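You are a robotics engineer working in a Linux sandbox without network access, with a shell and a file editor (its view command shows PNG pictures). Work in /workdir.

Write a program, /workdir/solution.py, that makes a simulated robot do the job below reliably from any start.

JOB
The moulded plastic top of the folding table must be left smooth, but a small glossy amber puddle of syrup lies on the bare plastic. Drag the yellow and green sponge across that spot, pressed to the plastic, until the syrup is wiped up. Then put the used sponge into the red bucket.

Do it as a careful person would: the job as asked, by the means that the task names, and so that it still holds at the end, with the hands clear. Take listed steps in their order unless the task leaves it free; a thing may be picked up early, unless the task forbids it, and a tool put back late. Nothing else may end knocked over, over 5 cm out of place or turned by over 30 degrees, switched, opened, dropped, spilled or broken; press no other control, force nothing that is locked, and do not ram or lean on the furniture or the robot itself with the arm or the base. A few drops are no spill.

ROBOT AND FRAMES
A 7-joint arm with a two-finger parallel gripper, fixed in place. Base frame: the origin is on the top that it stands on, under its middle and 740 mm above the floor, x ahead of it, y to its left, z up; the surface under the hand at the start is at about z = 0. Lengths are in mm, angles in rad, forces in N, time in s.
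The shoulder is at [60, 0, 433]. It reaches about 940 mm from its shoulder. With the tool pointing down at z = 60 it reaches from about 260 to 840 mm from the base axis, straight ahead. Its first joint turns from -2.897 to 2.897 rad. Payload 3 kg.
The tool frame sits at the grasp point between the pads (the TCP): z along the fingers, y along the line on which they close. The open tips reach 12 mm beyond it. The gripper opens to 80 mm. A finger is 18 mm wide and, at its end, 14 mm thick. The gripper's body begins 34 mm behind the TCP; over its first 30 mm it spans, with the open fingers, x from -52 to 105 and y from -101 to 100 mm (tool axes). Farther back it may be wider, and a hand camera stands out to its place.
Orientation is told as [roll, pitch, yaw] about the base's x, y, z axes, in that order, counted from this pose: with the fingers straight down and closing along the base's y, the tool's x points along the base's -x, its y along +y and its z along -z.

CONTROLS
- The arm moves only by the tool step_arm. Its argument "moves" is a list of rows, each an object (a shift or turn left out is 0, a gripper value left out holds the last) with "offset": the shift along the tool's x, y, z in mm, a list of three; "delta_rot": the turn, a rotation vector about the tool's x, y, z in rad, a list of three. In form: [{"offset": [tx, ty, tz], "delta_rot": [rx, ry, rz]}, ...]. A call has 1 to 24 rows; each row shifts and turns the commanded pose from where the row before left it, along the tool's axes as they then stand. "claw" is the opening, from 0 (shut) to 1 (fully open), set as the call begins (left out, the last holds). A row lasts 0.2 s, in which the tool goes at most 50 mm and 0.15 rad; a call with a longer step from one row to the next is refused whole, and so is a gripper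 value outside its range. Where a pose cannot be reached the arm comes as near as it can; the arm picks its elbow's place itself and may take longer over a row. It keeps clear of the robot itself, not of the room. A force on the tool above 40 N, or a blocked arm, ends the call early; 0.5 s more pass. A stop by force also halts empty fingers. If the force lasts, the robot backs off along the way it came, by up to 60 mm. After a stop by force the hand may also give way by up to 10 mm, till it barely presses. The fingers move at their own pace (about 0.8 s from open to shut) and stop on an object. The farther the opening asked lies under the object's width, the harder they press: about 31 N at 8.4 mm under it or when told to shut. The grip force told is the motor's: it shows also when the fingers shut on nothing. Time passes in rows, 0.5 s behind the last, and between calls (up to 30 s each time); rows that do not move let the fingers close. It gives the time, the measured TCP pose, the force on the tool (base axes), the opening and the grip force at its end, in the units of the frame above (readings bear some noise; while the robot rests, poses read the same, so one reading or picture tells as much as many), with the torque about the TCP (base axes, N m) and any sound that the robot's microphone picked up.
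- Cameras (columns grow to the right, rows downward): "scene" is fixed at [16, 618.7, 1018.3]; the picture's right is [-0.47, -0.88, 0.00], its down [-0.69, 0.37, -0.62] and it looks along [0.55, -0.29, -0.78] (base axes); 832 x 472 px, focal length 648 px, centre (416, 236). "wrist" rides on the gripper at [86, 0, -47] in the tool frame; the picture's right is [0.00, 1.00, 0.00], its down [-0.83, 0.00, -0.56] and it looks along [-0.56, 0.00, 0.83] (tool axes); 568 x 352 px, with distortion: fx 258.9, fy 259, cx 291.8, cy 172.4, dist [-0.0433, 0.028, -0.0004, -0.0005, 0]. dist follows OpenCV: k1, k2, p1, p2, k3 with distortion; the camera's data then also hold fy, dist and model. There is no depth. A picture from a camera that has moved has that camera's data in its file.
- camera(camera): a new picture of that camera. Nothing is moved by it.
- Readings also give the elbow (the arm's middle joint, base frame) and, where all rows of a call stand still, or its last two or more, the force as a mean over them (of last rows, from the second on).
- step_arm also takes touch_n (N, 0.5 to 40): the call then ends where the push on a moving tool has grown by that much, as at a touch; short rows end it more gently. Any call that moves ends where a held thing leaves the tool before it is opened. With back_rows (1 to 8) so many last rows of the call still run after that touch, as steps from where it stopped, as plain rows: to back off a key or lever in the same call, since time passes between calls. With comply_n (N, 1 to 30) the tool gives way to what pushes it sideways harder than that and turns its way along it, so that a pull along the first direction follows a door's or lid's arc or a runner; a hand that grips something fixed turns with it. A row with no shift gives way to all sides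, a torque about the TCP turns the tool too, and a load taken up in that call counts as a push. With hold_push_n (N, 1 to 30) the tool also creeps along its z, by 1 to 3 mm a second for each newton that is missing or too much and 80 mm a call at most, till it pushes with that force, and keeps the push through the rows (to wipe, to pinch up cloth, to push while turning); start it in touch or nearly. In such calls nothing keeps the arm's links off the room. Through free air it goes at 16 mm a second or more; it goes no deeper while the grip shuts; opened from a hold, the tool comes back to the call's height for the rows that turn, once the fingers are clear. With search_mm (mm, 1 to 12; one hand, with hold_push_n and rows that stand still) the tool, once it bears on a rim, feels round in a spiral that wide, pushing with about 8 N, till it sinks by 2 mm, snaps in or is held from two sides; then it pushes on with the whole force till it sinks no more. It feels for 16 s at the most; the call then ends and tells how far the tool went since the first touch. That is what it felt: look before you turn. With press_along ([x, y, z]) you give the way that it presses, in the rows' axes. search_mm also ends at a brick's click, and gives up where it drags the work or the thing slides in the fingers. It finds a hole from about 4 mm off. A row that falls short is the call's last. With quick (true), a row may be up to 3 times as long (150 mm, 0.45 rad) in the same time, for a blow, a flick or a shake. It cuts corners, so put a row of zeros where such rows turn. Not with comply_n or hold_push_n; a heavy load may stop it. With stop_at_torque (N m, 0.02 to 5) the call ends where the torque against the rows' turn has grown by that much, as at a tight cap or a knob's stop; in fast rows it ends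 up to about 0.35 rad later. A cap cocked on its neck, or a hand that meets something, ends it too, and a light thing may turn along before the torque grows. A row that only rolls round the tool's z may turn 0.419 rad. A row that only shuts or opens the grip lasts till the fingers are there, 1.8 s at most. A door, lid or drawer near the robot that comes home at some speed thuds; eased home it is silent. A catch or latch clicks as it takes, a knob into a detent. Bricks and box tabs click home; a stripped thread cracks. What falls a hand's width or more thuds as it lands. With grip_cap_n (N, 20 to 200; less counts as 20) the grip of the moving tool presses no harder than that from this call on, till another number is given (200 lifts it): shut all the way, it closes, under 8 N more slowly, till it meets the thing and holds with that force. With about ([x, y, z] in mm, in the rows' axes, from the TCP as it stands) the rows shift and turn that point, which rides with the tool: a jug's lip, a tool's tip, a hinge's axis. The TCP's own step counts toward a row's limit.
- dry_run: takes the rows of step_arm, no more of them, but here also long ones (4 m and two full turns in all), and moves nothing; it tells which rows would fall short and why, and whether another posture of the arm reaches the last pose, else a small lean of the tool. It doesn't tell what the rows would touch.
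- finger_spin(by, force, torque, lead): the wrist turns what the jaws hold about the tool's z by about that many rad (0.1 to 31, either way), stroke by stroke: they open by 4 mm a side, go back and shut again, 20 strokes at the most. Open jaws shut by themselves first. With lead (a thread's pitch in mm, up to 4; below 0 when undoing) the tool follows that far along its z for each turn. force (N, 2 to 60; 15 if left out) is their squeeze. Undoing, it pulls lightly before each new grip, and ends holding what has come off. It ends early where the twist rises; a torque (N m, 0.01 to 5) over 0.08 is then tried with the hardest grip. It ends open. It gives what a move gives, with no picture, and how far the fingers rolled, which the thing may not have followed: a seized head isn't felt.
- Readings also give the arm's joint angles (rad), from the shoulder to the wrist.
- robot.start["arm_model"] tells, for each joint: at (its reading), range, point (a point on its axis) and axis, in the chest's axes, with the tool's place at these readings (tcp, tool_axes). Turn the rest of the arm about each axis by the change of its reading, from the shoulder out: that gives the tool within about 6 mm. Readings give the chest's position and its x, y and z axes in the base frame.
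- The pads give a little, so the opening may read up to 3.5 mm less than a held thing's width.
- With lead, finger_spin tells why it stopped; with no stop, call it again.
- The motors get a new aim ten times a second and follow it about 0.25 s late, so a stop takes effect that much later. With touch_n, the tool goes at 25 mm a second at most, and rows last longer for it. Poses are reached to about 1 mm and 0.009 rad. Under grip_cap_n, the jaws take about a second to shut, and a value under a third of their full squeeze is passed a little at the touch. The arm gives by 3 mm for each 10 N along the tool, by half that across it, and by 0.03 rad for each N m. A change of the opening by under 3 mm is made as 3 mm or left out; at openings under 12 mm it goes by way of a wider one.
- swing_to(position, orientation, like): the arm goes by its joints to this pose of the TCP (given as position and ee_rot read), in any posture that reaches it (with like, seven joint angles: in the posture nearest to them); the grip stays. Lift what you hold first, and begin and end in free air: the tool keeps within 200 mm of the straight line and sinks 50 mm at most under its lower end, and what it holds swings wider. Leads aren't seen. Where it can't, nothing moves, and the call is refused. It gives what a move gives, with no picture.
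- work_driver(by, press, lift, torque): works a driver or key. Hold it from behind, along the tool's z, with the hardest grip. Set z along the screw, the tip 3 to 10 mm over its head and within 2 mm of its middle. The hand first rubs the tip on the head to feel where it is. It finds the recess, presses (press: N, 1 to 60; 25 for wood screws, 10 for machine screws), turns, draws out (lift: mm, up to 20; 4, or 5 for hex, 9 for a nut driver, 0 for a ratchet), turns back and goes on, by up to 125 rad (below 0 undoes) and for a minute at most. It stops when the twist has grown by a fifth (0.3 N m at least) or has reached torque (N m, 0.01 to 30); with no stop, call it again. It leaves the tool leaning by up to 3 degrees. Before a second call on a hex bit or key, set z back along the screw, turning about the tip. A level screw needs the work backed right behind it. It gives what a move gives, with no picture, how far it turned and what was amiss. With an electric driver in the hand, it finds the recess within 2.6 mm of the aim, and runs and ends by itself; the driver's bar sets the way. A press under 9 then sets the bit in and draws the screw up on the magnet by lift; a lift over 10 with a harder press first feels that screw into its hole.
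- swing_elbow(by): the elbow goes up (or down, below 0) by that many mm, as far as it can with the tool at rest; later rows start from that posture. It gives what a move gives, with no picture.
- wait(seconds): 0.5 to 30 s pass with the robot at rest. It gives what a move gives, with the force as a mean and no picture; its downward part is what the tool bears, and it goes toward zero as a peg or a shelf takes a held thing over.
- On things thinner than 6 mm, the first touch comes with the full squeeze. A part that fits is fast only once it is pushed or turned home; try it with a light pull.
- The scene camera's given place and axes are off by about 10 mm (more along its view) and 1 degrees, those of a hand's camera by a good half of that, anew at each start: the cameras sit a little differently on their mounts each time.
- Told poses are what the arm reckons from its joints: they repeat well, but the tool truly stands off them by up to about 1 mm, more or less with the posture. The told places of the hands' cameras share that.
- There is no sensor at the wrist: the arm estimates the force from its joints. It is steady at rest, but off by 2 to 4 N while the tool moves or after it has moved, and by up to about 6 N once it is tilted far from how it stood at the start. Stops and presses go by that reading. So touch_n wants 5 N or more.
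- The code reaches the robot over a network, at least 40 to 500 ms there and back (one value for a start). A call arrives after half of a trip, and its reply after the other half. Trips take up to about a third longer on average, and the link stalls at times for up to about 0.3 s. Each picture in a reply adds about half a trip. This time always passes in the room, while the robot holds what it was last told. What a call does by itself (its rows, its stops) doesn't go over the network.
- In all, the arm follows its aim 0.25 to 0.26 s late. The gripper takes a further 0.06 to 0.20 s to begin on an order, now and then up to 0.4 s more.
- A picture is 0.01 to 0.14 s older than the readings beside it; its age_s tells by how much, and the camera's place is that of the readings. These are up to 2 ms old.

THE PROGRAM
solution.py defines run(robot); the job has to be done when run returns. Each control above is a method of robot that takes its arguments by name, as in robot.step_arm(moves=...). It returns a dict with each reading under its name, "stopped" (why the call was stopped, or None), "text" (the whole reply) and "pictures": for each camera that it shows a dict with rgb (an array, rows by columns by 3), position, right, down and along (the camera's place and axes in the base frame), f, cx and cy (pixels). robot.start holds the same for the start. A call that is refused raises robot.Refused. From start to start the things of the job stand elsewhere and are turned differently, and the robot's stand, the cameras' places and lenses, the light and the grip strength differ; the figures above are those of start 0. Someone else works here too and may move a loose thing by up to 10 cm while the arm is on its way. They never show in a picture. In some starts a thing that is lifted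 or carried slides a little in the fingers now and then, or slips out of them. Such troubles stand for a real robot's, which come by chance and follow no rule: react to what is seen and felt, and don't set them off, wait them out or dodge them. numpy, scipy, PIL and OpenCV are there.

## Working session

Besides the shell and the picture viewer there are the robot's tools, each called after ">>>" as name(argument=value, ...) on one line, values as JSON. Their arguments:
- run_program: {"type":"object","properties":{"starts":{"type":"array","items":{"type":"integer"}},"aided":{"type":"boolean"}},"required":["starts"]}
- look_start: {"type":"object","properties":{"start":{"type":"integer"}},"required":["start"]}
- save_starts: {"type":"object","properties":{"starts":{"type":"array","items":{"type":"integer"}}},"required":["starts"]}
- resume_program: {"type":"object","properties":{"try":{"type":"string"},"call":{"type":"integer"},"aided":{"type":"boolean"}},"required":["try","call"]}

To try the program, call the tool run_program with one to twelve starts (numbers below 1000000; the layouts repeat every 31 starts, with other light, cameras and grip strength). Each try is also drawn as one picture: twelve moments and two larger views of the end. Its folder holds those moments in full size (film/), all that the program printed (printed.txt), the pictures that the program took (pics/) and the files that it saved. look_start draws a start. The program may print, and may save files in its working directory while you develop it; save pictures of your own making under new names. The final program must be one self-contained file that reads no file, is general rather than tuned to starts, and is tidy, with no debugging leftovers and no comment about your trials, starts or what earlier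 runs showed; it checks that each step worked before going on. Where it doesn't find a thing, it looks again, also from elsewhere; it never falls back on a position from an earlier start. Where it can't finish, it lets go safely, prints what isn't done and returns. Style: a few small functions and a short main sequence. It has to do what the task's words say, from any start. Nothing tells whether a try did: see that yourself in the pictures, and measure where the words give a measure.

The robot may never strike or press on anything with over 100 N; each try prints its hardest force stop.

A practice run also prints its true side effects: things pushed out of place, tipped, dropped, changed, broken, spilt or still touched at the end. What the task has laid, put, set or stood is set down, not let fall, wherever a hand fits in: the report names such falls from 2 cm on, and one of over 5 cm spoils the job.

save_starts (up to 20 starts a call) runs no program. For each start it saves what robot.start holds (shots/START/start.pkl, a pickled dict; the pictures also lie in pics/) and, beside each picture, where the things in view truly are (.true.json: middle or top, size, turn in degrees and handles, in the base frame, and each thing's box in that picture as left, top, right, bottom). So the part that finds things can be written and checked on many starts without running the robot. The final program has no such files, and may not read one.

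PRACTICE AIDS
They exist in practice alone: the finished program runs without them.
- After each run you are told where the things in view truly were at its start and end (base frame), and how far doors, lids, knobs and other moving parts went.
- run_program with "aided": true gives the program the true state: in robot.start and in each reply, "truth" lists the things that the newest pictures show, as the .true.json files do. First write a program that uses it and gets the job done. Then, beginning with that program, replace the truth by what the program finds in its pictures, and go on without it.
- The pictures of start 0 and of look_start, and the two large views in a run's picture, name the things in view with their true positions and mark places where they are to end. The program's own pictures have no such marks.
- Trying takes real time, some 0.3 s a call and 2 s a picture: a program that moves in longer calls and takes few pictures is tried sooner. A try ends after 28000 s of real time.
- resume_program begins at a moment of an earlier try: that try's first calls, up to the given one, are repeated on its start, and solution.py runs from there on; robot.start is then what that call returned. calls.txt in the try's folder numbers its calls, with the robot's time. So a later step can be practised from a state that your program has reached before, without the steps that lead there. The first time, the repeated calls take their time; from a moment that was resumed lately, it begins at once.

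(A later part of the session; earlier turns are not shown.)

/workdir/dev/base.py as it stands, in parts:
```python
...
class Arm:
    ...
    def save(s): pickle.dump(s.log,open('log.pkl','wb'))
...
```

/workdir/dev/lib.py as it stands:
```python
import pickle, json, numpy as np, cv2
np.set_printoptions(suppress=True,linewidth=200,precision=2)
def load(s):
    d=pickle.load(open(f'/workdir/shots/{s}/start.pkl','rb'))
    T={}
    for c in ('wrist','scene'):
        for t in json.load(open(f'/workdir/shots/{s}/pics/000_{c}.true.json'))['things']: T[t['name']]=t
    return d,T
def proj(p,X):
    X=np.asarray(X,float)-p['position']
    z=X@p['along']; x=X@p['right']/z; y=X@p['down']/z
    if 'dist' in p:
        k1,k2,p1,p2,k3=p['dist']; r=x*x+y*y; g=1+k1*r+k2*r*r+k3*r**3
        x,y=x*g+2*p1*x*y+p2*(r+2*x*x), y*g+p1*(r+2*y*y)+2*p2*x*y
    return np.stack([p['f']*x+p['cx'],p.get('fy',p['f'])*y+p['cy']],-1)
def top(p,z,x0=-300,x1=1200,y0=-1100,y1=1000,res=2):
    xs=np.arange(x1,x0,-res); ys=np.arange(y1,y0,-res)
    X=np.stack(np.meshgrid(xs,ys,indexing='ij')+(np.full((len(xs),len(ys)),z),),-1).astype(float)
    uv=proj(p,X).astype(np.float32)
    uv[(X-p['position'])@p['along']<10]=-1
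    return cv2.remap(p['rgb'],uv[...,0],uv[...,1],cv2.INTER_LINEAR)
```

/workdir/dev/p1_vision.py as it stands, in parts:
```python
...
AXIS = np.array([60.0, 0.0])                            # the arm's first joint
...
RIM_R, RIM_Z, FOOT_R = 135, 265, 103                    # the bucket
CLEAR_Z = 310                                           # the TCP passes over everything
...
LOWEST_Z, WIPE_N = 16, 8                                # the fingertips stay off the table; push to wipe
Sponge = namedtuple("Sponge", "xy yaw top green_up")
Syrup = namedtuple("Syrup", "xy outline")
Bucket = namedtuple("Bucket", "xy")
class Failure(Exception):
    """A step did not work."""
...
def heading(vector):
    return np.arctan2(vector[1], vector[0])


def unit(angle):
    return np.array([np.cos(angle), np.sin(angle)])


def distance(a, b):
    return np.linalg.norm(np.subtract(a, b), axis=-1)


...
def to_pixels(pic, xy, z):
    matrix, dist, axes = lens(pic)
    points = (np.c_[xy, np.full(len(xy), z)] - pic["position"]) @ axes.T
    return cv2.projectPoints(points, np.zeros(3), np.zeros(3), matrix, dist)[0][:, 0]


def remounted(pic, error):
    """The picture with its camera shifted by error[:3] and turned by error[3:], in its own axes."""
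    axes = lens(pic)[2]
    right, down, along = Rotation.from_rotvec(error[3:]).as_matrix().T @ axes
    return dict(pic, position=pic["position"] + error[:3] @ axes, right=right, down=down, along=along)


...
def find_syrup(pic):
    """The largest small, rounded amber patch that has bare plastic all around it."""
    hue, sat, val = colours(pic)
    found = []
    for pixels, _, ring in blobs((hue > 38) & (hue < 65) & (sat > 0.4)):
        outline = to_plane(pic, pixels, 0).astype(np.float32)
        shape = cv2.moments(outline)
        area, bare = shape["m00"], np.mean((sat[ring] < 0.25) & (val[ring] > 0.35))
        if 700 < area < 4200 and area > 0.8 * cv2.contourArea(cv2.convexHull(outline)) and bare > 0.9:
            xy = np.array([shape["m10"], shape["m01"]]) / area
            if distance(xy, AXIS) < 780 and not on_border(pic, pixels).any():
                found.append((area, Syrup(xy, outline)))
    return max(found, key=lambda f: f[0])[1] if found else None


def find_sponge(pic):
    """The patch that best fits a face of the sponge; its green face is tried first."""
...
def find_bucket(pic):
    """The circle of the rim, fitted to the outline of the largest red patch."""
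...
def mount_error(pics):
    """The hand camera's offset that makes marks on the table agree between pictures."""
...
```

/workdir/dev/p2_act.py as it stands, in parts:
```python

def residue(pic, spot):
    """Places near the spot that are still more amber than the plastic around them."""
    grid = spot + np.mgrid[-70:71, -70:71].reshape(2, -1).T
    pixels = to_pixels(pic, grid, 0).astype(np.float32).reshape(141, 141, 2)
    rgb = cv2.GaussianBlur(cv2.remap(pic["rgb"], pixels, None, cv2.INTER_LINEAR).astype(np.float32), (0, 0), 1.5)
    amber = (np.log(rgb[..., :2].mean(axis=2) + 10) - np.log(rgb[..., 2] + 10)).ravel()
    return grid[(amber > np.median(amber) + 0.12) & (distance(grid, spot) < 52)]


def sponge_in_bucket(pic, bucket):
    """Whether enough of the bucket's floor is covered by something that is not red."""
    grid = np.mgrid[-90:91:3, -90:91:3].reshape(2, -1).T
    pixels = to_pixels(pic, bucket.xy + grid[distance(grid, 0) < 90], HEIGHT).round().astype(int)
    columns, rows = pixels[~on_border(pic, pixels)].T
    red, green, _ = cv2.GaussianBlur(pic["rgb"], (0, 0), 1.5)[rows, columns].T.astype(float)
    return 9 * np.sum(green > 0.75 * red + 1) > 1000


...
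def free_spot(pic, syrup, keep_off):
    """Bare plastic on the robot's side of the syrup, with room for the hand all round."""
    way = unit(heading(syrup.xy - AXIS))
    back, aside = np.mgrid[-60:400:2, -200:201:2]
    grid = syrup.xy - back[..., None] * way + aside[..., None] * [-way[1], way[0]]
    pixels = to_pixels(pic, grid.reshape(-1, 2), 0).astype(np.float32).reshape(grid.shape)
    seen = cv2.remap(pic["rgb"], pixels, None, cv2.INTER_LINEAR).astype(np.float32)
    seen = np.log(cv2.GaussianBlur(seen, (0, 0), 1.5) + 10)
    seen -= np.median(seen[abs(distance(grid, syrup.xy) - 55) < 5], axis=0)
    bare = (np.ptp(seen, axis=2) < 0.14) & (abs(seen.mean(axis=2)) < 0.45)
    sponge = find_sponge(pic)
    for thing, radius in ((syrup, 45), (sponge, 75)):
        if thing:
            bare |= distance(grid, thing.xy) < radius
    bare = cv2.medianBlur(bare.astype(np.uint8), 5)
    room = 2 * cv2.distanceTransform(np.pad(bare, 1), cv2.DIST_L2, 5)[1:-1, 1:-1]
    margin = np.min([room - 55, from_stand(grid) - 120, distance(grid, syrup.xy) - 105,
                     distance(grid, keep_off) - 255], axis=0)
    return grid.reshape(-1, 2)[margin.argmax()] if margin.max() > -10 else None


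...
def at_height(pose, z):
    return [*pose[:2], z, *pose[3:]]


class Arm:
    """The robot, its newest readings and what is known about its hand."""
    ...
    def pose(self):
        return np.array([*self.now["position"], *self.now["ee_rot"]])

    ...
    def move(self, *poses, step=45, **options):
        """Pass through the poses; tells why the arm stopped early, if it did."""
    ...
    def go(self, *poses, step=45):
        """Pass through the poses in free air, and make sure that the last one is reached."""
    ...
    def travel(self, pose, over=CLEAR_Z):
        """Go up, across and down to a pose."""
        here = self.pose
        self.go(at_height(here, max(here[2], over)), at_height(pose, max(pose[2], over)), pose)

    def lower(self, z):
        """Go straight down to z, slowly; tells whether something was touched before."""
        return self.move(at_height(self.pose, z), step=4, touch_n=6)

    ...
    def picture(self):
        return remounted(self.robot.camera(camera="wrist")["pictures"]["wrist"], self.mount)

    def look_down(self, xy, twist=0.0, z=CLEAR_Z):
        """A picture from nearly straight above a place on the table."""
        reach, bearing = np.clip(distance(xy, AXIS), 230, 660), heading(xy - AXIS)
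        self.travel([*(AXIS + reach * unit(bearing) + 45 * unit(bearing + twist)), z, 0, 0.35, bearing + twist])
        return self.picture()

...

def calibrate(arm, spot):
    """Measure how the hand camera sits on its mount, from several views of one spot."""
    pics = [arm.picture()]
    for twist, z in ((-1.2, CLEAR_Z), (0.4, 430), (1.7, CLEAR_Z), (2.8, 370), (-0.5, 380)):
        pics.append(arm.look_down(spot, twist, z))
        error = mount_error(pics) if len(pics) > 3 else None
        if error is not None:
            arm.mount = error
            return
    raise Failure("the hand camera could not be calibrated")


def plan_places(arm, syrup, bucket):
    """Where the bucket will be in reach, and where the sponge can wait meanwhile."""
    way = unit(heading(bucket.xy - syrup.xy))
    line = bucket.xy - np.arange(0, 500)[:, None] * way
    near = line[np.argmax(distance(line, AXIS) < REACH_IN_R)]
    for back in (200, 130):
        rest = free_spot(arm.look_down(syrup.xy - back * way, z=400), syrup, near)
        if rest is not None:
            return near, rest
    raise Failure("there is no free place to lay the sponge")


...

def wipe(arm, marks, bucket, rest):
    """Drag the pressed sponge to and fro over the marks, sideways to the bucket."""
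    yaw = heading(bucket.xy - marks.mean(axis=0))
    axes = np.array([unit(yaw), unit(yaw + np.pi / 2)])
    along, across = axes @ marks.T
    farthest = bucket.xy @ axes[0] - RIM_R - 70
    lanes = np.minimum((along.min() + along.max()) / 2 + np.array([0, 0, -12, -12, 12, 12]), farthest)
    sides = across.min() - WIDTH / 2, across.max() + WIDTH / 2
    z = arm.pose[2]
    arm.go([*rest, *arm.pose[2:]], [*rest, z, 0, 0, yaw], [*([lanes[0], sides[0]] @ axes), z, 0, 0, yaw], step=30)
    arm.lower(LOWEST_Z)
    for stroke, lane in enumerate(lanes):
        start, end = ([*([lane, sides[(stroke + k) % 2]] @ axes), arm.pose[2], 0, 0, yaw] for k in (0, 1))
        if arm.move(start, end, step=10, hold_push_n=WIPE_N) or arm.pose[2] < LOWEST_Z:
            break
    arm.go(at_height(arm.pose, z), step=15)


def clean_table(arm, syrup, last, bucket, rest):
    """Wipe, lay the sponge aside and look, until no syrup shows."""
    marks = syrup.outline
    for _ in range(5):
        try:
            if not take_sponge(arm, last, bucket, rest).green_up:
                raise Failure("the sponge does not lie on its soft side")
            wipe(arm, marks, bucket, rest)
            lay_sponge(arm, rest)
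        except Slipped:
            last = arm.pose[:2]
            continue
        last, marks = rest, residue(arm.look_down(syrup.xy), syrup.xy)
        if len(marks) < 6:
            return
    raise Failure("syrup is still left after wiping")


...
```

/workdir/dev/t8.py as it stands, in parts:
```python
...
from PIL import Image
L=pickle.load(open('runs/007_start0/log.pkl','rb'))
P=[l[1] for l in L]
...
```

View /workdir/pics/t8.png

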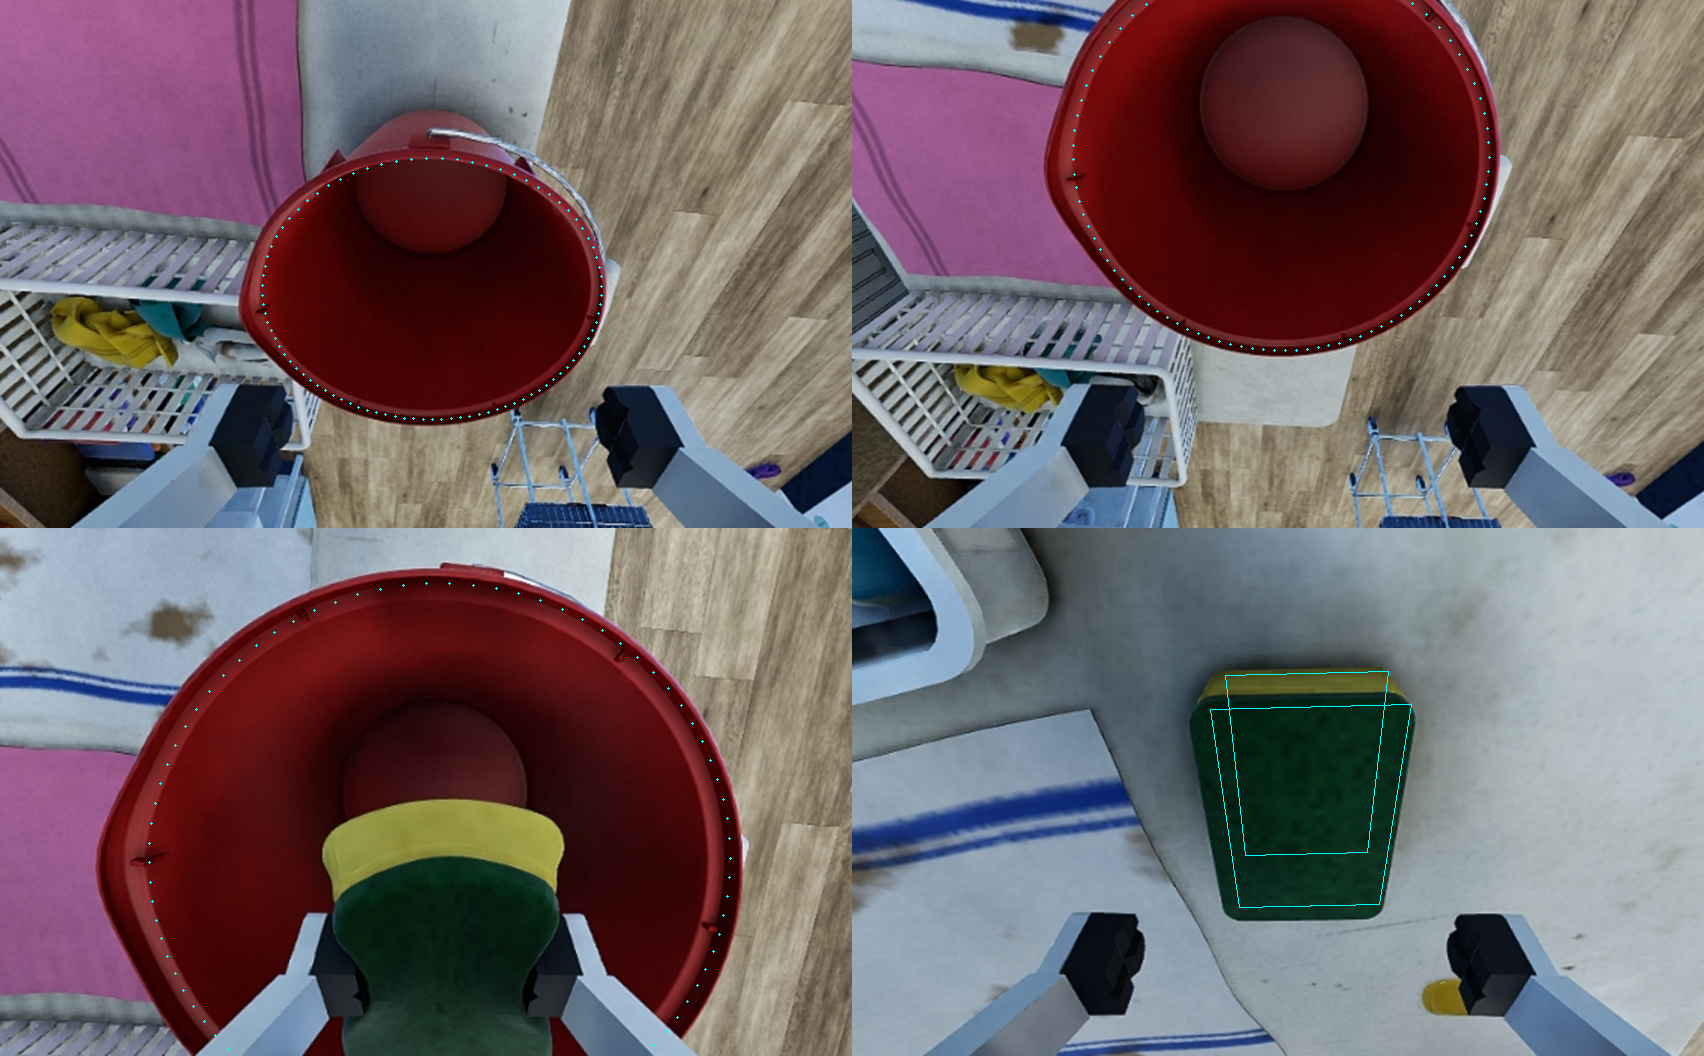

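```bash
cd /workdir; cat > dev/exp_w.py <<'E'

def run(robot):
    import pickle
    from PIL import Image
    arm = Arm(robot); arm.has_sponge = True
    arm.mount = np.r_[-2.96,2.11,0.17,np.radians([.31,.21,-.37])]
    spot = np.array([424.3,423.8]); yaw = 0.862
    axes = np.array([unit(yaw), unit(yaw+np.pi/2)])
    ims = []
    def look():
        pic = arm.look_down(spot)
        g = np.mgrid[80:-80:-0.5,140:-140:-0.5].reshape(2,-1).T @ axes + spot
        im = cv2.remap(pic['rgb'], to_pixels(pic,g,0).astype(np.float32).reshape(320,560,2), None, cv2.INTER_CUBIC)
        for k in range(0,560,40): im[:6,k] = 255,0,0
        im[:14,280] = 255,0,0
        ims.append(im)
    def P(a, c, z): return [*(spot + [a,c] @ axes), z, 0, 0, yaw]
    def stroke(pts, step=10, n=8):
        arm.travel(P(*pts[0], 49), over=49)
        arm.lower(16)
        arm.move(*[P(*p, arm.pose[2]) for p in pts[1:]], step=step, hold_push_n=n)
        print(pts, arm.pose[2], arm.now['ft_force'], arm.now['time_s'])
        arm.go(at_height(arm.pose, 49), step=15)
    for s in PLAN:
        if s == 'look': look()
        else: stroke(*s)
    while len(ims) % 2: ims.append(ims[0]*0)
    Image.fromarray(np.vstack([np.hstack(ims[k:k+2]) for k in range(0,len(ims),2)])).save('wipe.png')
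E
cat dev/p1_vision.py dev/p2_act.py dev/exp_w.py > solution.py
cat >> solution.py <<'E'
PLAN = ['look', ([(0,-65),(0,10)],), 'look', ([(0,85),(0,-10)],), 'look', ([(0,-80),(0,10)],), 'look', ([(0,80),(0,-10)],), 'look', ([(0,-45),(0,45)],), 'look']
E
```

```text
(no output)
```

>>> resume_program(try="007_start0", call=23)

```text
start 0: the program ran to its end; ended at 103 s after 34 calls; force stops 0; side effects: sponge is still touched; picture: runs/008_start0/film.png
truly, at the start (base frame, mm): sponge middle [343.0, 241.0, 16.0]; bucket middle [627.0, 666.0, 133.0], turned -131.0 degrees; detergent bottle cap middle [453.0, -42.0, 174.0], turned -135.0 degrees; softener bottle cap middle [523.0, -113.0, 174.0], turned -135.0 degrees; detergent bottle middle [453.0, -42.0, 89.0], turned -135.0 degrees
truly, at the end (base frame, mm): sponge middle [451.0, 453.0, 297.0]; bucket middle [627.0, 666.0, 133.0], turned -131.0 degrees; bucket handle middle [526.0, 753.0, 238.0], turned to 93.0 degrees (shut 93.0, open -93.0)
truly, parts that move: bucket handle turns from 93 (shut) to -93 (open) degrees: 93 at the start, 93 to 93 on the way, 93 at the end
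[(0, -65), (0, 10)] 21.6 [3.9, -1.8, 5.8] 48.8
[(0, 85), (0, -10)] 21.3 [-2.4, 3.9, 7.3] 60.9
[(0, -80), (0, 10)] 20.9 [4.8, -3.8, 6.8] 72.9
[(0, 80), (0, -10)] 21.9 [-2.8, 3.7, 5.7] 84.8
[(0, -45), (0, 45)] 21.3 [4.1, -1.8, 6.9] 97.7
```

View /workdir/runs/008_start0/wipe.png

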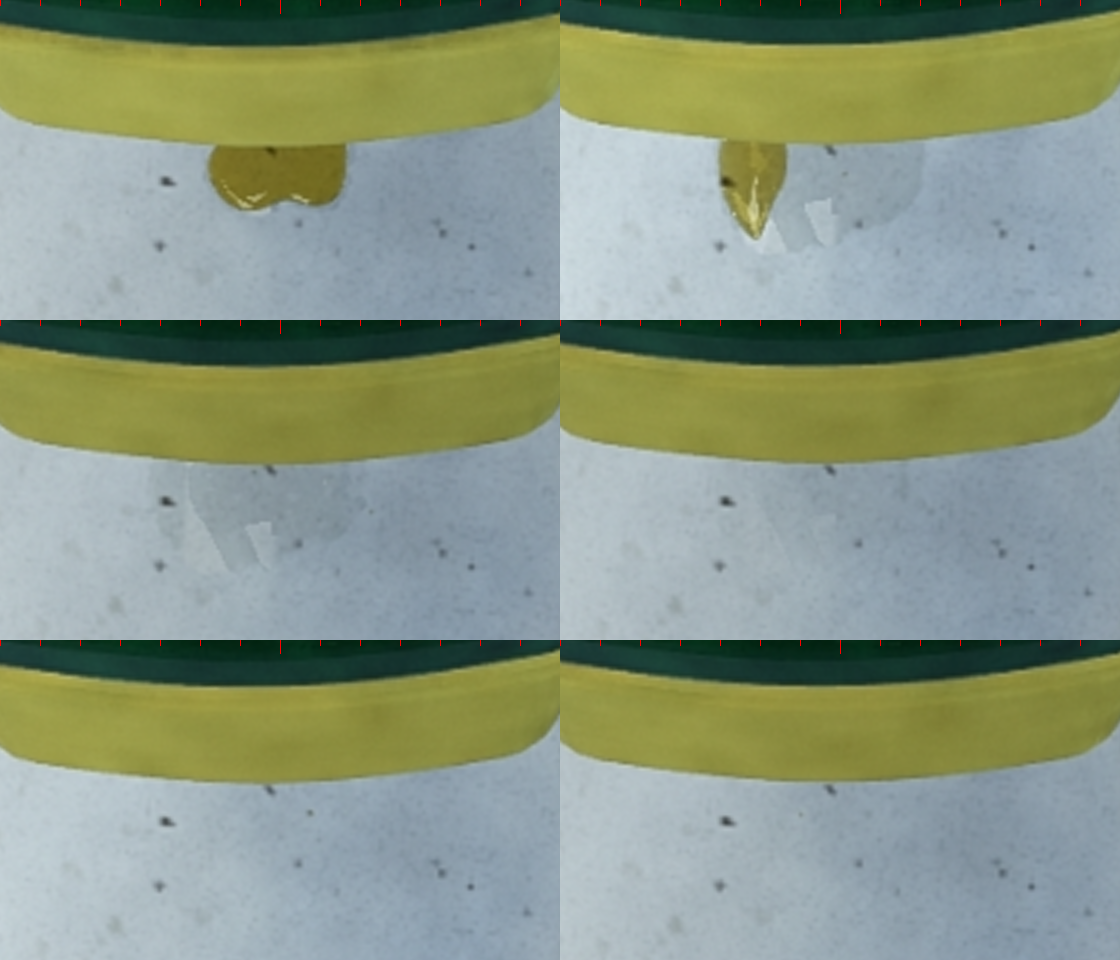

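```bash
cd /workdir; python3 - <<'E'
s=open('dev/p2_act.py').read()
def rep(a,b,new):
    global s
    i=s.index(a); j=s.index(b,i)
    s=s[:i]+new+s[j:]
rep('def residue','def sponge_in_bucket','''def flattened(pic, grid):
    """The logarithm of the colours that the picture shows at a grid of places on the table."""
    pixels = to_pixels(pic, grid.reshape(-1, 2), 0).astype(np.float32).reshape(grid.shape)
    rgb = cv2.remap(pic["rgb"], pixels, None, cv2.INTER_LINEAR, borderMode=cv2.BORDER_REPLICATE)
    return np.log(cv2.GaussianBlur(rgb.astype(np.float32), (0, 0), 1.5) + 10)


def residue(pic, syrup, rest):
    """Places that are amber now and were bare plastic or syrup before the wiping."""
    grid = syrup.xy + np.dstack(np.mgrid[-115:116, -115:116])
    off = distance(grid, syrup.xy)
    before, after = (flattened(p, grid) @ [0, 1, -1] for p in (syrup.pic, pic))
    before, after = (amber - np.median(amber[(off > 45) & (off < 80)]) for amber in (before, after))
    other = cv2.dilate(((abs(before) > 0.07) & (off > 50)).astype(np.uint8), np.ones((11, 11)))
    return grid[(after > 0.12) & (other == 0) & (off < 115) & (distance(grid, rest) > 72)]


''')
rep('''    pixels = to_pixels(pic, grid.reshape(-1, 2), 0).astype(np.float32).reshape(grid.shape)
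    seen =''','    seen -= np','''    seen = flattened(pic, grid)
''')
rep('def calibrate','def plan_places','''def calibrate(arm, spot):
    """Measure how the hand camera sits on its mount, from several views of the table around a spot."""
    pics, way = [arm.picture()], unit(heading(spot - AXIS))
    for back, twist, z in ((120, -1.2, CLEAR_Z), (0, 0.3, 430), (60, 1.7, CLEAR_Z), (170, 0.4, 340),
                           (0, 2.8, 370), (100, -0.5, 380)):
        pics.append(arm.look_down(spot - back * way, twist, z))
        error = mount_error(pics) if len(pics) > 4 else None
        if error is not None:
            arm.mount = error
            return
    raise Failure("the hand camera could not be calibrated")


''')
rep('def wipe','def clean_table','''def wipe(arm, marks, bucket, rest):
    """Drag the pressed sponge over the marks, sideways to the bucket.

    A stroke pushes a bead of syrup ahead of it, so the first two end just past the marks
    and the next begins beyond that bead. Long strokes to and fro then take up the film.
    """
    yaw = heading(bucket.xy - marks.mean(axis=0))
    axes = np.array([unit(yaw), unit(yaw + np.pi / 2)])
    along, across = axes @ marks.T
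    middle, farthest = (along.min() + along.max()) / 2, bucket.xy @ axes[0] - RIM_R - 70
    right, left = across.min() - 38, across.max() + 38
    drags = ([(0, right), (0, left - 62)], [(0, left), (0, right + 62)],
             [(0, right), (0, left), (0, right), (-12, right), (-12, left), (12, left), (12, right), (0, right), (0, left)])
    z = arm.pose[2]
    arm.go([*rest, *arm.pose[2:]], [*rest, z, 0, 0, yaw], step=30)
    for drag in drags:
        start, *places = ([min(middle + lane, farthest), side] @ axes for lane, side in drag)
        arm.go([*start, z, 0, 0, yaw], step=30)
        arm.lower(LOWEST_Z)
        for xy in places:
            if arm.move([*xy, arm.pose[2], 0, 0, yaw], step=10, hold_push_n=WIPE_N) or arm.pose[2] < LOWEST_Z:
                break
        arm.go(at_height(arm.pose, z), step=15)


''')
s=s.replace("residue(arm.look_down(syrup.xy), syrup.xy)","residue(arm.look_down(syrup.xy), syrup, rest)")
open('dev/p2_act.py','w').write(s)
s=open('dev/p1_vision.py').read()
s=s.replace('"xy outline")','"xy outline pic")').replace("Syrup(xy, outline)","Syrup(xy, outline, pic)")
open('dev/p1_vision.py','w').write(s)
E
cat > dev/p3_debug.py <<'E'


# ======== DEBUG (development only)
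import pickle as _pk, traceback as _tb
np.set_printoptions(suppress=True, linewidth=250, precision=1)
_LOG, _TXT = [], []
def _p(*a): _TXT.append(' '.join(map(str, a)))
class _Spy:
    def __init__(s, r): s.r = r; s.start = r.start; s.Refused = r.Refused; s.n = 0
    def __getattr__(s, name):
        def call(**kw):
            n = getattr(s.r, name)(**kw); s.n += 1
            o = {k: v for k, v in kw.items() if k != 'moves'}
            if name == 'camera':
                _LOG.append((s.n, n['pictures'][kw['camera']], n.get('truth')))
                tr = ['%s %s' % (t['name'][:3], t['centre'] if 'pivot' not in t else t['pivot']) + (' y%s t%s' % (t['yaw'], t['tilt']) if 'yaw' in t else '') for t in n.get('truth') or [] if t['name'] in ('sponge', 'bucket', 'bucket handle')]
                _p('  #%d pic[%d]' % (s.n, len(_LOG) - 1), kw['camera'][0], *tr)
            elif 'position' in n:
                heard = [l for l in n['text'].split('\n') if l.startswith('heard')]
                _p('  #%d t%.0f %dr' % (s.n, n['time_s'], len(kw.get('moves', []))), o or '', np.round(n['position']).astype(int), np.round(n['ee_rot'], 2).tolist(), 'F', np.round(n['ft_force']).astype(int), 'g%.0f/%.0f' % (n['finger_gap'], n['gripper_force']), 'q', np.array(n['joint angles'])[[2, 4, 6]], (n['stopped'] or '').replace('the force on the tool changed by as much as was asked', 'touch')[:70].split(';')[0], *heard)
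            return n
        return call
def _wrap(name):
    f = globals()[name]
    def g(*a, **k):
        if a and isinstance(a[0], Arm): _p('>', name)
        try: r = f(*a, **k)
        except Failure as e:
            _p('!', name, e); raise
        if name == 'residue': _p('=', name, len(r))
        elif name in ('find_syrup', 'find_bucket', 'slide_bucket'): _p('=', name, r and r.xy)
        elif name in ('find_sponge', 'take_sponge'): _p('=', name, r and (r.xy, round(float(r.yaw), 2), r.top, r.green_up))
        elif name == 'mount_error':
            _p('=', name, None if r is None else (r[:3], np.degrees(r[3:]).round(2).tolist())); _LOG.append(('mount', r, None))
        elif r is not None: _p('=', name, r)
        return r
    globals()[name] = g
for _n in 'find_syrup find_sponge find_bucket mount_error residue sponge_in_bucket plan_places free_spot pull_clear take_sponge lay_sponge wipe slide_bucket lower_into clean_table put_in_bucket'.split():
    if _n in globals(): _wrap(_n)
_run = run
def run(robot):
    try: _run(_Spy(robot))
    except Exception:
        _p(_tb.format_exc()); print(_tb.format_exc()[-300:])
    finally:
        _pk.dump(_LOG, open('log.pkl', 'wb'))
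        open('debug.txt', 'w').write('\n'.join(_TXT) + '\n')
E
cat > dev/mk.sh <<'E'
cd /workdir; cat dev/p1_vision.py dev/p2_act.py dev/p3_debug.py > solution.py; python3 -c "import ast;ast.parse(open('solution.py').read())"
E
sh dev/mk.sh
```

```text
(no output)
```

>>> run_program(starts=[1,2,3,4,5,6], aided=true)

```text
start 1: the program ran to its end; ended at 48 s after 29 calls; force stops 0; side effects: sponge is still touched; sponge was laid on the spill, not wiped over it; picture: runs/009_start1/film.png
truly, at the start (base frame, mm): sponge middle [98.0, -254.0, 16.0]; bucket middle [40.0, -892.0, 133.0], turned -172.0 degrees
truly, at the end (base frame, mm): sponge middle [40.0, -313.0, 35.0]; bucket middle [40.0, -892.0, 133.0], turned -172.0 degrees; detergent pod middle [-163.0, -197.0, 14.0], turned 89.0 degrees; pod tub middle [-190.0, -170.0, 23.0], turned 90.0 degrees; detergent pod middle [-217.0, -199.0, 14.0], turned 92.0 degrees; detergent pod middle [-219.0, -142.0, 14.0], turned 87.0 degrees; dish towel middle [-356.0, -405.0, 1.0], its own corners [[-141.0, -563.0, 1.0], [-139.0, -263.0, 1.0], [-561.0, -254.0, 1.0], [-564.0, -554.0, 1.0]], 100% lying open; detergent bottle middle [-350.0, -190.0, 89.0], turned 90.0 degrees; detergent bottle cap middle [-350.0, -190.0, 174.0], turned 90.0 degrees; dosing cup middle [-320.0, -70.0, 33.0], turned 90.0 degrees
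truly, parts that move: bucket handle turns from 93 (shut) to -93 (open) degrees: 93 at the start, 93 to 93 on the way, 93 at the end
 line 466, in wipe
    arm.go([*rest, *arm.pose[2:]], [*rest, z, 0, 0, yaw], step=30)
    ~~~~~~^^^^^^^^^^^^^^^^^^^^^^^^^^^^^^^^^^^^^^^^^^^^^^^^^^^^^^^^
  File "solution.py", line 305, in go
    raise Failure("a place is out of the arm's reach")
<run_path>.Failure: a place is out of the arm's reach

start 2: the program ran to its end; ended at 166 s after 86 calls; force stops 0; side effects: none; picture: runs/009_start2/film.png
truly, at the start (base frame, mm): sponge middle [354.0, 255.0, 16.0]; bucket middle [626.0, 647.0, 133.0], turned 135.0 degrees
truly, at the end (base frame, mm): sponge middle [621.0, 634.0, 20.0]; bucket middle [624.0, 652.0, 133.0], turned 138.0 degrees; bucket handle middle [712.0, 750.0, 238.0], turned to 93.0 degrees (shut 93.0, open -93.0)
truly, parts that move: bucket handle turns from 93 (shut) to -93 (open) degrees: 93 at the start, 93 to 93 on the way, 93 at the end

start 3: the program ran to its end; ended at 56 s after 38 calls; force stops 0; side effects: sponge was laid on the spill, not wiped over it; picture: runs/009_start3/film.png
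truly, at the start (base frame, mm): sponge middle [175.0, 260.0, 16.0]; bucket middle [659.0, 709.0, 133.0], turned 43.0 degrees; detergent bottle cap middle [382.0, -113.0, 174.0], turned -135.0 degrees
truly, at the end (base frame, mm): sponge middle [175.0, 260.0, 16.0]; bucket middle [659.0, 709.0, 133.0], turned 43.0 degrees; detergent pod middle [254.0, 25.0, 14.0], turned -136.0 degrees; detergent pod middle [215.0, -14.0, 14.0], turned -133.0 degrees; pod tub middle [255.0, -14.0, 23.0], turned -135.0 degrees; detergent pod middle [294.0, -13.0, 14.0], turned -133.0 degrees; detergent pod middle [255.0, -54.0, 14.0], turned -138.0 degrees; quarter coin middle [158.0, -69.0, 5.0], turned -84.0 degrees; dollar coin middle [179.0, -87.0, 5.0], turned -27.0 degrees; dollar coin middle [115.0, -90.0, 5.0], turned 60.0 degrees; quarter coin middle [149.0, -96.0, 5.0], turned 29.0 degrees; quarter coin middle [196.0, -114.0, 5.0], turned -80.0 degrees; coin dish middle [148.0, -113.0, 7.0], turned -135.0 degrees; detergent bottle cap middle [382.0, -113.0, 174.0], turned -135.0 degrees; dollar coin middle [143.0, -125.0, 5.0], turned -165.0 degrees; quarter coin middle [98.0, -119.0, 5.0], turned 142.0 degrees
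truly, parts that move: bucket handle turns from 93 (shut) to -93 (open) degrees: 93 at the start, 93 to 93 on the way, 93 at the end
(here[2], over)), at_height(pose, max(pose[2], over)), pose)
    ~~~~~~~^^^^^^^^^^^^^^^^^^^^^^^^^^^^^^^^^^^^^^^^^^^^^^^^^^^^^^^^^^^^^^^^^^^^^^^^^^^^^^^^
  File "solution.py", line 305, in go
    raise Failure("a place is out of the arm's reach")
<run_path>.Failure: a place is out of the arm's reach

start 4: the program ran to its end; ended at 170 s after 86 calls; force stops 0; side effects: none; picture: runs/009_start4/film.png
truly, at the start (base frame, mm): sponge middle [380.0, 164.0, 16.0]; bucket middle [890.0, 82.0, 133.0], turned -98.0 degrees
truly, at the end (base frame, mm): sponge middle [868.0, 70.0, 20.0]; bucket middle [884.0, 79.0, 133.0], turned -103.0 degrees; bucket handle middle [755.0, 109.0, 238.0], turned to 93.0 degrees (shut 93.0, open -93.0)
truly, parts that move: bucket handle turns from 93 (shut) to -93 (open) degrees: 93 at the start, 93 to 93 on the way, 93 at the end

start 5: the program ran to its end; ended at 185 s after 86 calls; force stops 0; side effects: none; picture: runs/009_start5/film.png
truly, at the start (base frame, mm): sponge middle [316.0, 231.0, 16.0]; bucket middle [697.0, 647.0, 133.0], turned 135.0 degrees; detergent bottle cap middle [523.0, -42.0, 174.0], turned -135.0 degrees; softener bottle cap middle [594.0, -113.0, 174.0], turned -135.0 degrees
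truly, at the end (base frame, mm): sponge middle [687.0, 632.0, 20.0]; bucket middle [697.0, 646.0, 133.0], turned 138.0 degrees; bucket handle middle [786.0, 745.0, 238.0], turned to 93.0 degrees (shut 93.0, open -93.0)
truly, parts that move: bucket handle turns from 93 (shut) to -93 (open) degrees: 93 at the start, 93 to 93 on the way, 93 at the end

start 6: the program ran to its end; ended at 36 s after 21 calls; force stops 0; side effects: sponge was laid on the spill, not wiped over it; picture: runs/009_start6/film.png
truly, at the start (base frame, mm): sponge middle [284.0, 112.0, 16.0]; bucket middle [622.0, 609.0, 133.0], turned 54.0 degrees
truly, at the end (base frame, mm): sponge middle [284.0, 112.0, 16.0]; bucket middle [622.0, 609.0, 133.0], turned 54.0 degrees; detergent bottle cap middle [453.0, -113.0, 174.0], turned -135.0 degrees; detergent pod middle [325.0, 25.0, 14.0], turned -136.0 degrees; detergent pod middle [286.0, -14.0, 14.0], turned -133.0 degrees; pod tub middle [325.0, -14.0, 23.0], turned -135.0 degrees; detergent pod middle [365.0, -13.0, 14.0], turned -133.0 degrees; detergent pod middle [326.0, -54.0, 14.0], turned -138.0 degrees; quarter coin middle [228.0, -69.0, 5.0], turned -84.0 degrees; dollar coin middle [250.0, -87.0, 5.0], turned -27.0 degrees; detergent bottle middle [453.0, -113.0, 89.0], turned -135.0 degrees; quarter coin middle [220.0, -96.0, 5.0], turned 29.0 degrees; dollar coin middle [186.0, -90.0, 5.0], turned 60.0 degrees; quarter coin middle [267.0, -114.0, 5.0], turned -80.0 degrees; coin dish middle [219.0, -113.0, 7.0], turned -135.0 degrees; dollar coin middle [214.0, -125.0, 5.0], turned -165.0 degrees
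truly, parts that move: bucket handle turns from 93 (shut) to -93 (open) degrees: 93 at the start, 93 to 93 on the way, 93 at the end
(here[2], over)), at_height(pose, max(pose[2], over)), pose)
    ~~~~~~~^^^^^^^^^^^^^^^^^^^^^^^^^^^^^^^^^^^^^^^^^^^^^^^^^^^^^^^^^^^^^^^^^^^^^^^^^^^^^^^^
  File "solution.py", line 305, in go
    raise Failure("a place is out of the arm's reach")
<run_path>.Failure: a place is out of the arm's reach
```

```bash
cd /workdir; for s in 1 3 6; do echo "--- $s"; grep -v '^  File\|^    \|^Traceback' runs/009_start$s/debug.txt | tail -n 32 | cut -c1-170; done
```

```text
--- 1
  #15 pic[8] w spo [98.0, -254.0, 16.0] buc [40.0, -892.0, 133.0] y-172.0 t0 buc [40.0, -892.0, 245.0]
= find_bucket [  40.4 -884.7]
> plan_places
  #16 t27 13r  [ -34 -344  400] [-0.0, 0.35, -1.83] F [0 0 1] g80/0 q [-0.3 -0.1  0.1] 
  #17 pic[9] w spo [98.0, -254.0, 16.0] buc [40.0, -892.0, 133.0] y-172.0 t0
= find_sponge (array([  95.9, -253.2]), 0.95, 32, True)
= free_spot [  26.9 -322.9]
= plan_places (array([  15.9, -653. ]), array([  26.9, -322.9]))
= find_sponge (array([  92.9, -252.8]), 0.95, 32, True)
= find_sponge None
> clean_table
> take_sponge
  #18 t29 7r  [  99 -297  310] [0.0, 0.35, -1.44] F [0 1 1] g80/0 q [-0.1 -0.   0. ] 
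  #19 pic[10] w spo [98.0, -254.0, 16.0] buc [40.0, -892.0, 133.0] y-172.0 t0
= find_sponge (array([  97.4, -252.9]), 0.95, 32, True)
  #20 t36 24r  [  97 -253  272] [0.0, 0.0, 0.96] F [1 2 1] g80/0 q [ 1.3  1.3 -3.2] 
  #21 t37 6r  [  98 -255  234] [0.01, -0.0, 0.96] F [2 1 0] g80/0 q [ 1.6  1.6 -3.3] 
  #22 t38 5r  [  98 -252   82] [-0.0, -0.0, 0.95] F [ 1  1 -1] g80/0 q [ 2.1  2.1 -3.3] 
  #23 pic[11] w spo [98.0, -254.0, 16.0] buc [40.0, -892.0, 133.0] y-172.0 t0
= find_sponge (array([  94. , -254.6]), 0.95, 32, True)
  #24 t40 2r  [  96 -254   52] [-0.0, -0.0, 0.95] F [1 1 1] g80/0 q [ 2.2  2.2 -3.3] 
  #25 t42 8r {'touch_n': 6} [  95 -254   28] [-0.0, -0.0, 0.95] F [1 1 1] g80/0 q [ 2.3  2.2 -3.4] 
  #26 t44 3r {'claw': 0.45} [  95 -254   28] [-0.0, 0.0, 0.95] F [1 2 3] g37/7 q [ 2.3  2.2 -3.4] 
  #27 t45 3r  [  95 -254   49] [-0.0, -0.0, 0.95] F [0 2 0] g37/7 q [ 2.2  2.2 -3.3] 
= take_sponge (array([  97.4, -252.9]), 0.95, 32, True)
> wipe
  #28 t46 24r  [  39 -314   50] [-0.0, -0.0, 0.95] F [0 2 0] g37/7 q [ 2.2  2.2 -3.5] 
  #29 t48 20r  [  38 -314   50] [-0.0, 0.0, 0.38] F [1 1 0] g37/7 q [ 2.2  2.2 -2.9] 
! wipe a place is out of the arm's reach
! clean_table a place is out of the arm's reach
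<run_path>.Failure: a place is out of the arm's reach

--- 3
  #25 t36 10r  [570 543 440] [0.0, -0.0, 0.82] F [1 2 1] g80/0 q [ 0.3 -0.2  0.1] 
  #26 pic[15] w spo [175.0, 260.0, 16.0] buc [659.0, 709.0, 133.0] y43.0 t0 buc [659.0, 709.0, 245.0]
= find_bucket [657.5 706. ]
  #27 t37 4r  [541 568 440] [0.0, -0.0, 0.86] F [2 1 0] g80/0 q [ 0.3 -0.2  0.1] 
  #28 pic[16] w spo [175.0, 260.0, 16.0] buc [659.0, 709.0, 133.0] y43.0 t0 buc [659.0, 709.0, 245.0]
= find_bucket [658.8 706.5]
> plan_places
  #29 t41 13r  [253 236 401] [0.0, 0.35, 0.9] F [0 1 0] g80/0 q [ 0.3  0.1 -0.1] 
  #30 pic[17] w spo [175.0, 260.0, 16.0] buc [659.0, 709.0, 133.0] y43.0 t0
= find_sponge (array([174.9, 258.9]), 2.26, 32, True)
= free_spot [366.6 206.5]
= plan_places (array([480.9, 500.8]), array([366.6, 206.5]))
= find_sponge (array([228.4, 231.5]), 2.25, 32, True)
= find_sponge None
> clean_table
> take_sponge
  #31 t43 6r  [254 268 310] [0.0, 0.35, 0.95] F [ 0 -1  1] g80/0 q [ 0.4  0.1 -0.1] 
  #32 pic[18] w spo [175.0, 260.0, 16.0] buc [659.0, 709.0, 133.0] y43.0 t0
= find_sponge (array([175.1, 259.2]), 2.26, 32, True)
  #33 t45 5r  [193 300 310] [0.0, 0.35, 1.15] F [1 0 1] g80/0 q [ 0.5  0.1 -0.1] 
  #34 pic[19] w spo [175.0, 260.0, 16.0] buc [659.0, 709.0, 133.0] y43.0 t0
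= find_sponge (array([174.6, 259.3]), 2.26, 32, True)
> pull_clear
  #35 t47 3r {'claw': 0.0} [193 300 310] [0.0, 0.35, 1.15] F [1 0 1] g0/27 q [ 0.5  0.1 -0.1] 
  #36 t52 24r  [190 261 309] [0.0, 0.04, -2.52] F [0 1 0] g0/27 q [-0.3 -0.3 -2.4] 
  #37 t55 10r  [190 256 172] [-0.0, 0.0, -2.18] F [0 2 1] g0/28 q [-1.4 -0.5 -2.6] 
  #38 t56 4r  [190 256 172] [-0.0, 0.0, -2.18] F [0 2 1] g0/27 q [-1.4 -0.5 -2.6] 
! pull_clear a place is out of the arm's reach
! take_sponge a place is out of the arm's reach
! clean_table a place is out of the arm's reach
<run_path>.Failure: a place is out of the arm's reach

--- 6
  #8 t15 14r  [353 334 310] [0.0, 0.35, 2.45] F [1 0 1] g80/0 q [-0.1 -0.5 -1.1] 
  #9 pic[4] w spo [284.0, 112.0, 16.0] buc [622.0, 609.0, 133.0] y54.0 t0 buc [622.0, 609.0, 245.0]
  #10 t19 14r  [327 271 340] [-0.0, 0.35, 1.14] F [ 0  0 -1] g80/0 q [-0.1 -0.1 -0.2] 
  #11 pic[5] w spo [284.0, 112.0, 16.0] buc [622.0, 609.0, 133.0] y54.0 t0
= mount_error (array([ 6.6, -0.3, 18.6]), [0.53, 0.66, 0.01])
  #12 t22 7r  [465 376 310] [0.0, 0.35, 0.75] F [ 0 -1  0] g80/0 q [-0.2  0.1 -0.1] 
  #13 pic[7] w spo [284.0, 112.0, 16.0] buc [622.0, 609.0, 133.0] y54.0 t0 buc [622.0, 609.0, 245.0]
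= find_syrup [423.  353.1]
= find_bucket [605.5 593.6]
= find_bucket [667.7 598.7]
  #14 t26 9r  [564 548 440] [-0.0, -0.0, 0.82] F [ 0 -1  0] g80/0 q [-0.2  0.1 -0. ] 
  #15 pic[8] w spo [284.0, 112.0, 16.0] buc [622.0, 609.0, 133.0] y54.0 t0 buc [622.0, 609.0, 245.0]
= find_bucket [617.9 605.7]
> plan_places
  #16 t29 13r  [336 224 401] [0.0, 0.35, 0.68] F [0 0 0] g80/0 q [-0.3 -0.1  0.1] 
  #17 pic[9] w spo [284.0, 112.0, 16.0] buc [622.0, 609.0, 133.0] y54.0 t0
= find_sponge (array([283.3, 110.8]), 1.03, 32, True)
= free_spot [329.2 214.4]
= plan_places (array([514.1, 471.1]), array([329.2, 214.4]))
= find_sponge (array([258.1,  96. ]), 1.03, 32, True)
= find_sponge (array([289. ,  81.2]), 1.0, 32, True)
> clean_table
> take_sponge
  #18 t32 7r  [308 119 310] [-0.0, 0.35, 0.45] F [0 0 1] g80/0 q [-0.3 -0.2  0.1] 
  #19 pic[10] w spo [284.0, 112.0, 16.0] buc [622.0, 609.0, 133.0] y54.0 t0
= find_sponge (array([282.9, 110.4]), 1.03, 32, True)
  #20 t35 16r  [283 111 310] [0.0, 0.0, 1.03] F [0 0 0] g80/0 q [-1.1 -1.1  0.2] 
  #21 t36 7r  [283 111 310] [0.0, 0.0, 1.03] F [0 0 0] g80/0 q [-1.1 -1.1  0.2] 
! take_sponge a place is out of the arm's reach
! clean_table a place is out of the arm's reach
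<run_path>.Failure: a place is out of the arm's reach
```

```bash
cd /workdir; cat > dev/chk.py <<'E'
"""before/after crops of the wiped zone + calibration errors, for the runs given"""
import sys,pickle,re,numpy as np,cv2,glob
np.set_printoptions(suppress=True,precision=1,linewidth=200)
exec(open('dev/p1_vision.py').read()); exec(open('dev/p2_act.py').read())
from PIL import Image
tiles=[]
for run_ in sorted(glob.glob('runs/%s_start*'%sys.argv[1]),key=lambda r:int(r.split('start')[1])):
    L=pickle.load(open(run_+'/log.pkl','rb')); txt=open(run_+'/debug.txt').read().split('\n')
    ms=[k for k,l in enumerate(L) if l[0]=='mount' and l[1] is not None]
    if not ms: continue
    err=L[ms[-1]][1]; es=[];eb=[]
    for l in L:
        if l[0]=='mount' or 'dist' not in l[1] or not l[2]: continue
        pic=remounted(l[1],err); T={t['name']:t for t in l[2]}
        s=find_sponge(pic); b=find_bucket(pic)
        if s and 'sponge' in T and T['sponge']['centre'][2]<18: es.append(distance(s.xy,T['sponge']['centre'][:2]))
        if b and 'bucket handle' in T: eb.append(distance(b.xy,T['bucket handle']['pivot'][:2]))
    print(run_,'sponge err',np.array(es),'bucket err',np.array(eb))
    last=None; ks=[]; spot=None
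    for t in txt:
        m=re.search(r'pic\[(\d+)\]',t)
        if m: last=int(m.group(1))
        if t.startswith('= find_syrup [') and last is not None: k0=last
        if t.startswith('= residue'): ks.append((last,t.split()[-1]))
    s=find_syrup(remounted(L[k0][1],err))
    if not ks or not s: continue
    yaw=heading(s.xy-AXIS); axes=np.array([unit(yaw),unit(yaw+np.pi/2)])
    g=np.mgrid[75:-75:-1,130:-130:-1].reshape(2,-1).T@axes+s.xy
    for k,n in [(k0,run_.split('start')[1])]+ks:
        pic=remounted(L[k][1],err)
        im=cv2.remap(pic['rgb'],to_pixels(pic,g,0).astype(np.float32).reshape(150,260,2),None,cv2.INTER_CUBIC)
        cv2.putText(im,('start ' if k==k0 else 'res ')+n,(3,14),0,0.45,(255,0,0),1); tiles.append(im)
while len(tiles)%6: tiles.append(tiles[0]*0)
Image.fromarray(np.vstack([np.hstack(tiles[k:k+6]) for k in range(0,len(tiles),6)])).save('pics/chk.png')
E
python3 dev/chk.py 009
```

```text
runs/009_start1 sponge err [2.5 1.6 2.3 1.3 4. ] bucket err [7.3]
runs/009_start2 sponge err [179.9   1.    0.7   1.5   1.5   1.3   1.2   1.6   0.6] bucket err [2.2 6.6 1.5 4.5 1.  0.5 2.3]
runs/009_start3 sponge err [196.1 196.1   1.    1.1 197.9   1.2   0.9   0.8] bucket err [3.4 2.5]
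runs/009_start4 sponge err [2.6 1.9 1.5 0.7 2.2 1.5 2.7] bucket err [8.2 4.7 4.9 1.2 3.1 0.5 1.  4.7]
runs/009_start5 sponge err [0.9 1.  1.  1.6 1.6 2.4 1.8 3.1] bucket err [0.2 1.3 1.7 5.7 0.7 1.7 0.8]
runs/009_start6 sponge err [1.8 0.6 1.4 1.9] bucket err [5.3]
```

View /workdir/pics/chk.png

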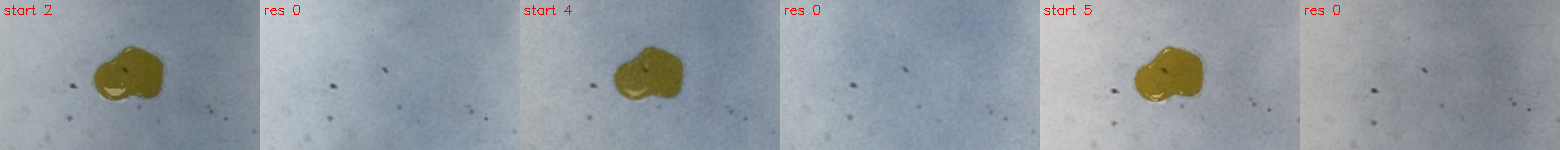

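```bash
cd /workdir; python3 - <<'E'
import sys; sys.path.insert(0,'dev')
from lib import *
d,T=load(0)
import json
print(json.dumps(d['arm_model'],default=lambda x:x.tolist()))
print(d.keys())
for s in range(31):
    d,T=load(s); c=np.array(T['sponge']['centre'][:2]); b=np.array(T['bucket']['centre'][:2])
    a=c-[60,0]; k=np.array(T['sponge']['corners'])
    print(s,c,'r %.0f bear %.2f'%(np.linalg.norm(a),np.arctan2(a[1],a[0])),'bucket r %.0f bear %.2f'%(np.linalg.norm(b-[60,0]),np.arctan2(b[1],b[0]-60)))
E
sed -n 1,40p runs/009_start6/calls.txt | cut -c1-200 | tail -8
```

```text
{"at": [0.02077, -0.45256, -0.01361, 2.3185, -0.00524, 1.27514, 0.01047], "range": [[-2.86234, 2.86234], [-1.72788, 1.72788], [-2.86234, 2.86234], [0.10472, 3.03687], [-2.86234, 2.86234], [-0.57596, 3.12414], [-3.64774, 2.07694]], "point": [[60.0, 0.0, 0.0], [60.0, 0.0, 0.0], [-78.2, -2.9, 284.2], [-4.0, -2.5, 320.3], [387.4, 1.1, 287.6], [387.4, 1.1, 287.6], [475.5, 2.1, 180.6]], "axis": [[0.0, 0.0, 1.0], [-0.0208, 0.9998, 0.0], [-0.4373, -0.0091, 0.8993], [-0.0086, 0.9999, 0.006], [0.9567, 0.0099, -0.2908], [-0.0101, 1.0, 0.001], [0.0006, 0.001, -1.0]], "slides": [false, false, false, false, false, false, false], "tcp": [475.5, 2.2, 80.6], "tool_axes": [[-1.0, 0.0004, -0.0006], [0.0004, 1.0, 0.001], [0.0006, 0.001, -1.0]]}
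dict_keys(['stopped', 'text', 'time_s', 'position', 'ee_rot', 'ft_force', 'torque', 'finger_gap', 'gripper_force', 'joint angles', 'elbow', 'chest position', 'chest axes', 'pictures', 'arm_model'])
0 [343. 241.] r 372 bear 0.71 bucket r 875 bear 0.87
1 [  98. -254.] r 257 bear -1.42 bucket r 892 bear -1.59
2 [354. 255.] r 389 bear 0.71 bucket r 860 bear 0.85
3 [175. 260.] r 284 bear 1.15 bucket r 928 bear 0.87
4 [380. 164.] r 360 bear 0.47 bucket r 834 bear 0.10
5 [316. 231.] r 345 bear 0.73 bucket r 908 bear 0.79
6 [284. 112.] r 250 bear 0.46 bucket r 829 bear 0.83
7 [379.  84.] r 330 bear 0.26 bucket r 877 bear 0.05
8 [ 181. -192.] r 227 bear -1.01 bucket r 915 bear -0.83
9 [217. 401.] r 431 bear 1.20 bucket r 914 bear 0.90
10 [243. 328.] r 376 bear 1.06 bucket r 913 bear 0.87
11 [360.  82.] r 311 bear 0.27 bucket r 785 bear 0.04
12 [484.  92.] r 434 bear 0.21 bucket r 881 bear 0.02
13 [215. 177.] r 235 bear 0.85 bucket r 877 bear 0.83
14 [344.  41.] r 287 bear 0.14 bucket r 917 bear 0.09
15 [317. 218.] r 337 bear 0.70 bucket r 908 bear 0.79
16 [269. 396.] r 448 bear 1.09 bucket r 876 bear 0.89
17 [491. -10.] r 431 bear -0.02 bucket r 912 bear 0.08
18 [310. 424.] r 492 bear 1.04 bucket r 914 bear 0.90
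19 [393.  15.] r 333 bear 0.05 bucket r 919 bear -0.02
20 [248. 353.] r 400 bear 1.08 bucket r 907 bear 0.83
21 [420. -52.] r 364 bear -0.14 bucket r 875 bear 0.05
22 [279.   0.] r 219 bear 0.00 bucket r 911 bear 0.00
23 [246. 344.] r 391 bear 1.08 bucket r 904 bear 0.86
24 [284. 322.] r 392 bear 0.96 bucket r 908 bear 0.79
25 [ 380. -157.] r 356 bear -0.46 bucket r 908 bear -0.76
26 [260. 320.] r 377 bear 1.01 bucket r 860 bear 0.85
27 [272. -21.] r 213 bear -0.10 bucket r 885 bear 0.03
28 [392. 330.] r 468 bear 0.78 bucket r 908 bear 0.79
29 [369.  15.] r 309 bear 0.05 bucket r 900 bear 0.07
30 [327. 213.] r 342 bear 0.67 bucket r 713 bear 0.90
14 25.5 s step_arm
15 25.8 s camera
16 29.3 s step_arm
17 29.5 s camera
18 31.9 s step_arm
19 32.1 s camera
20 35.1 s step_arm
21 36.0 s step_arm
```

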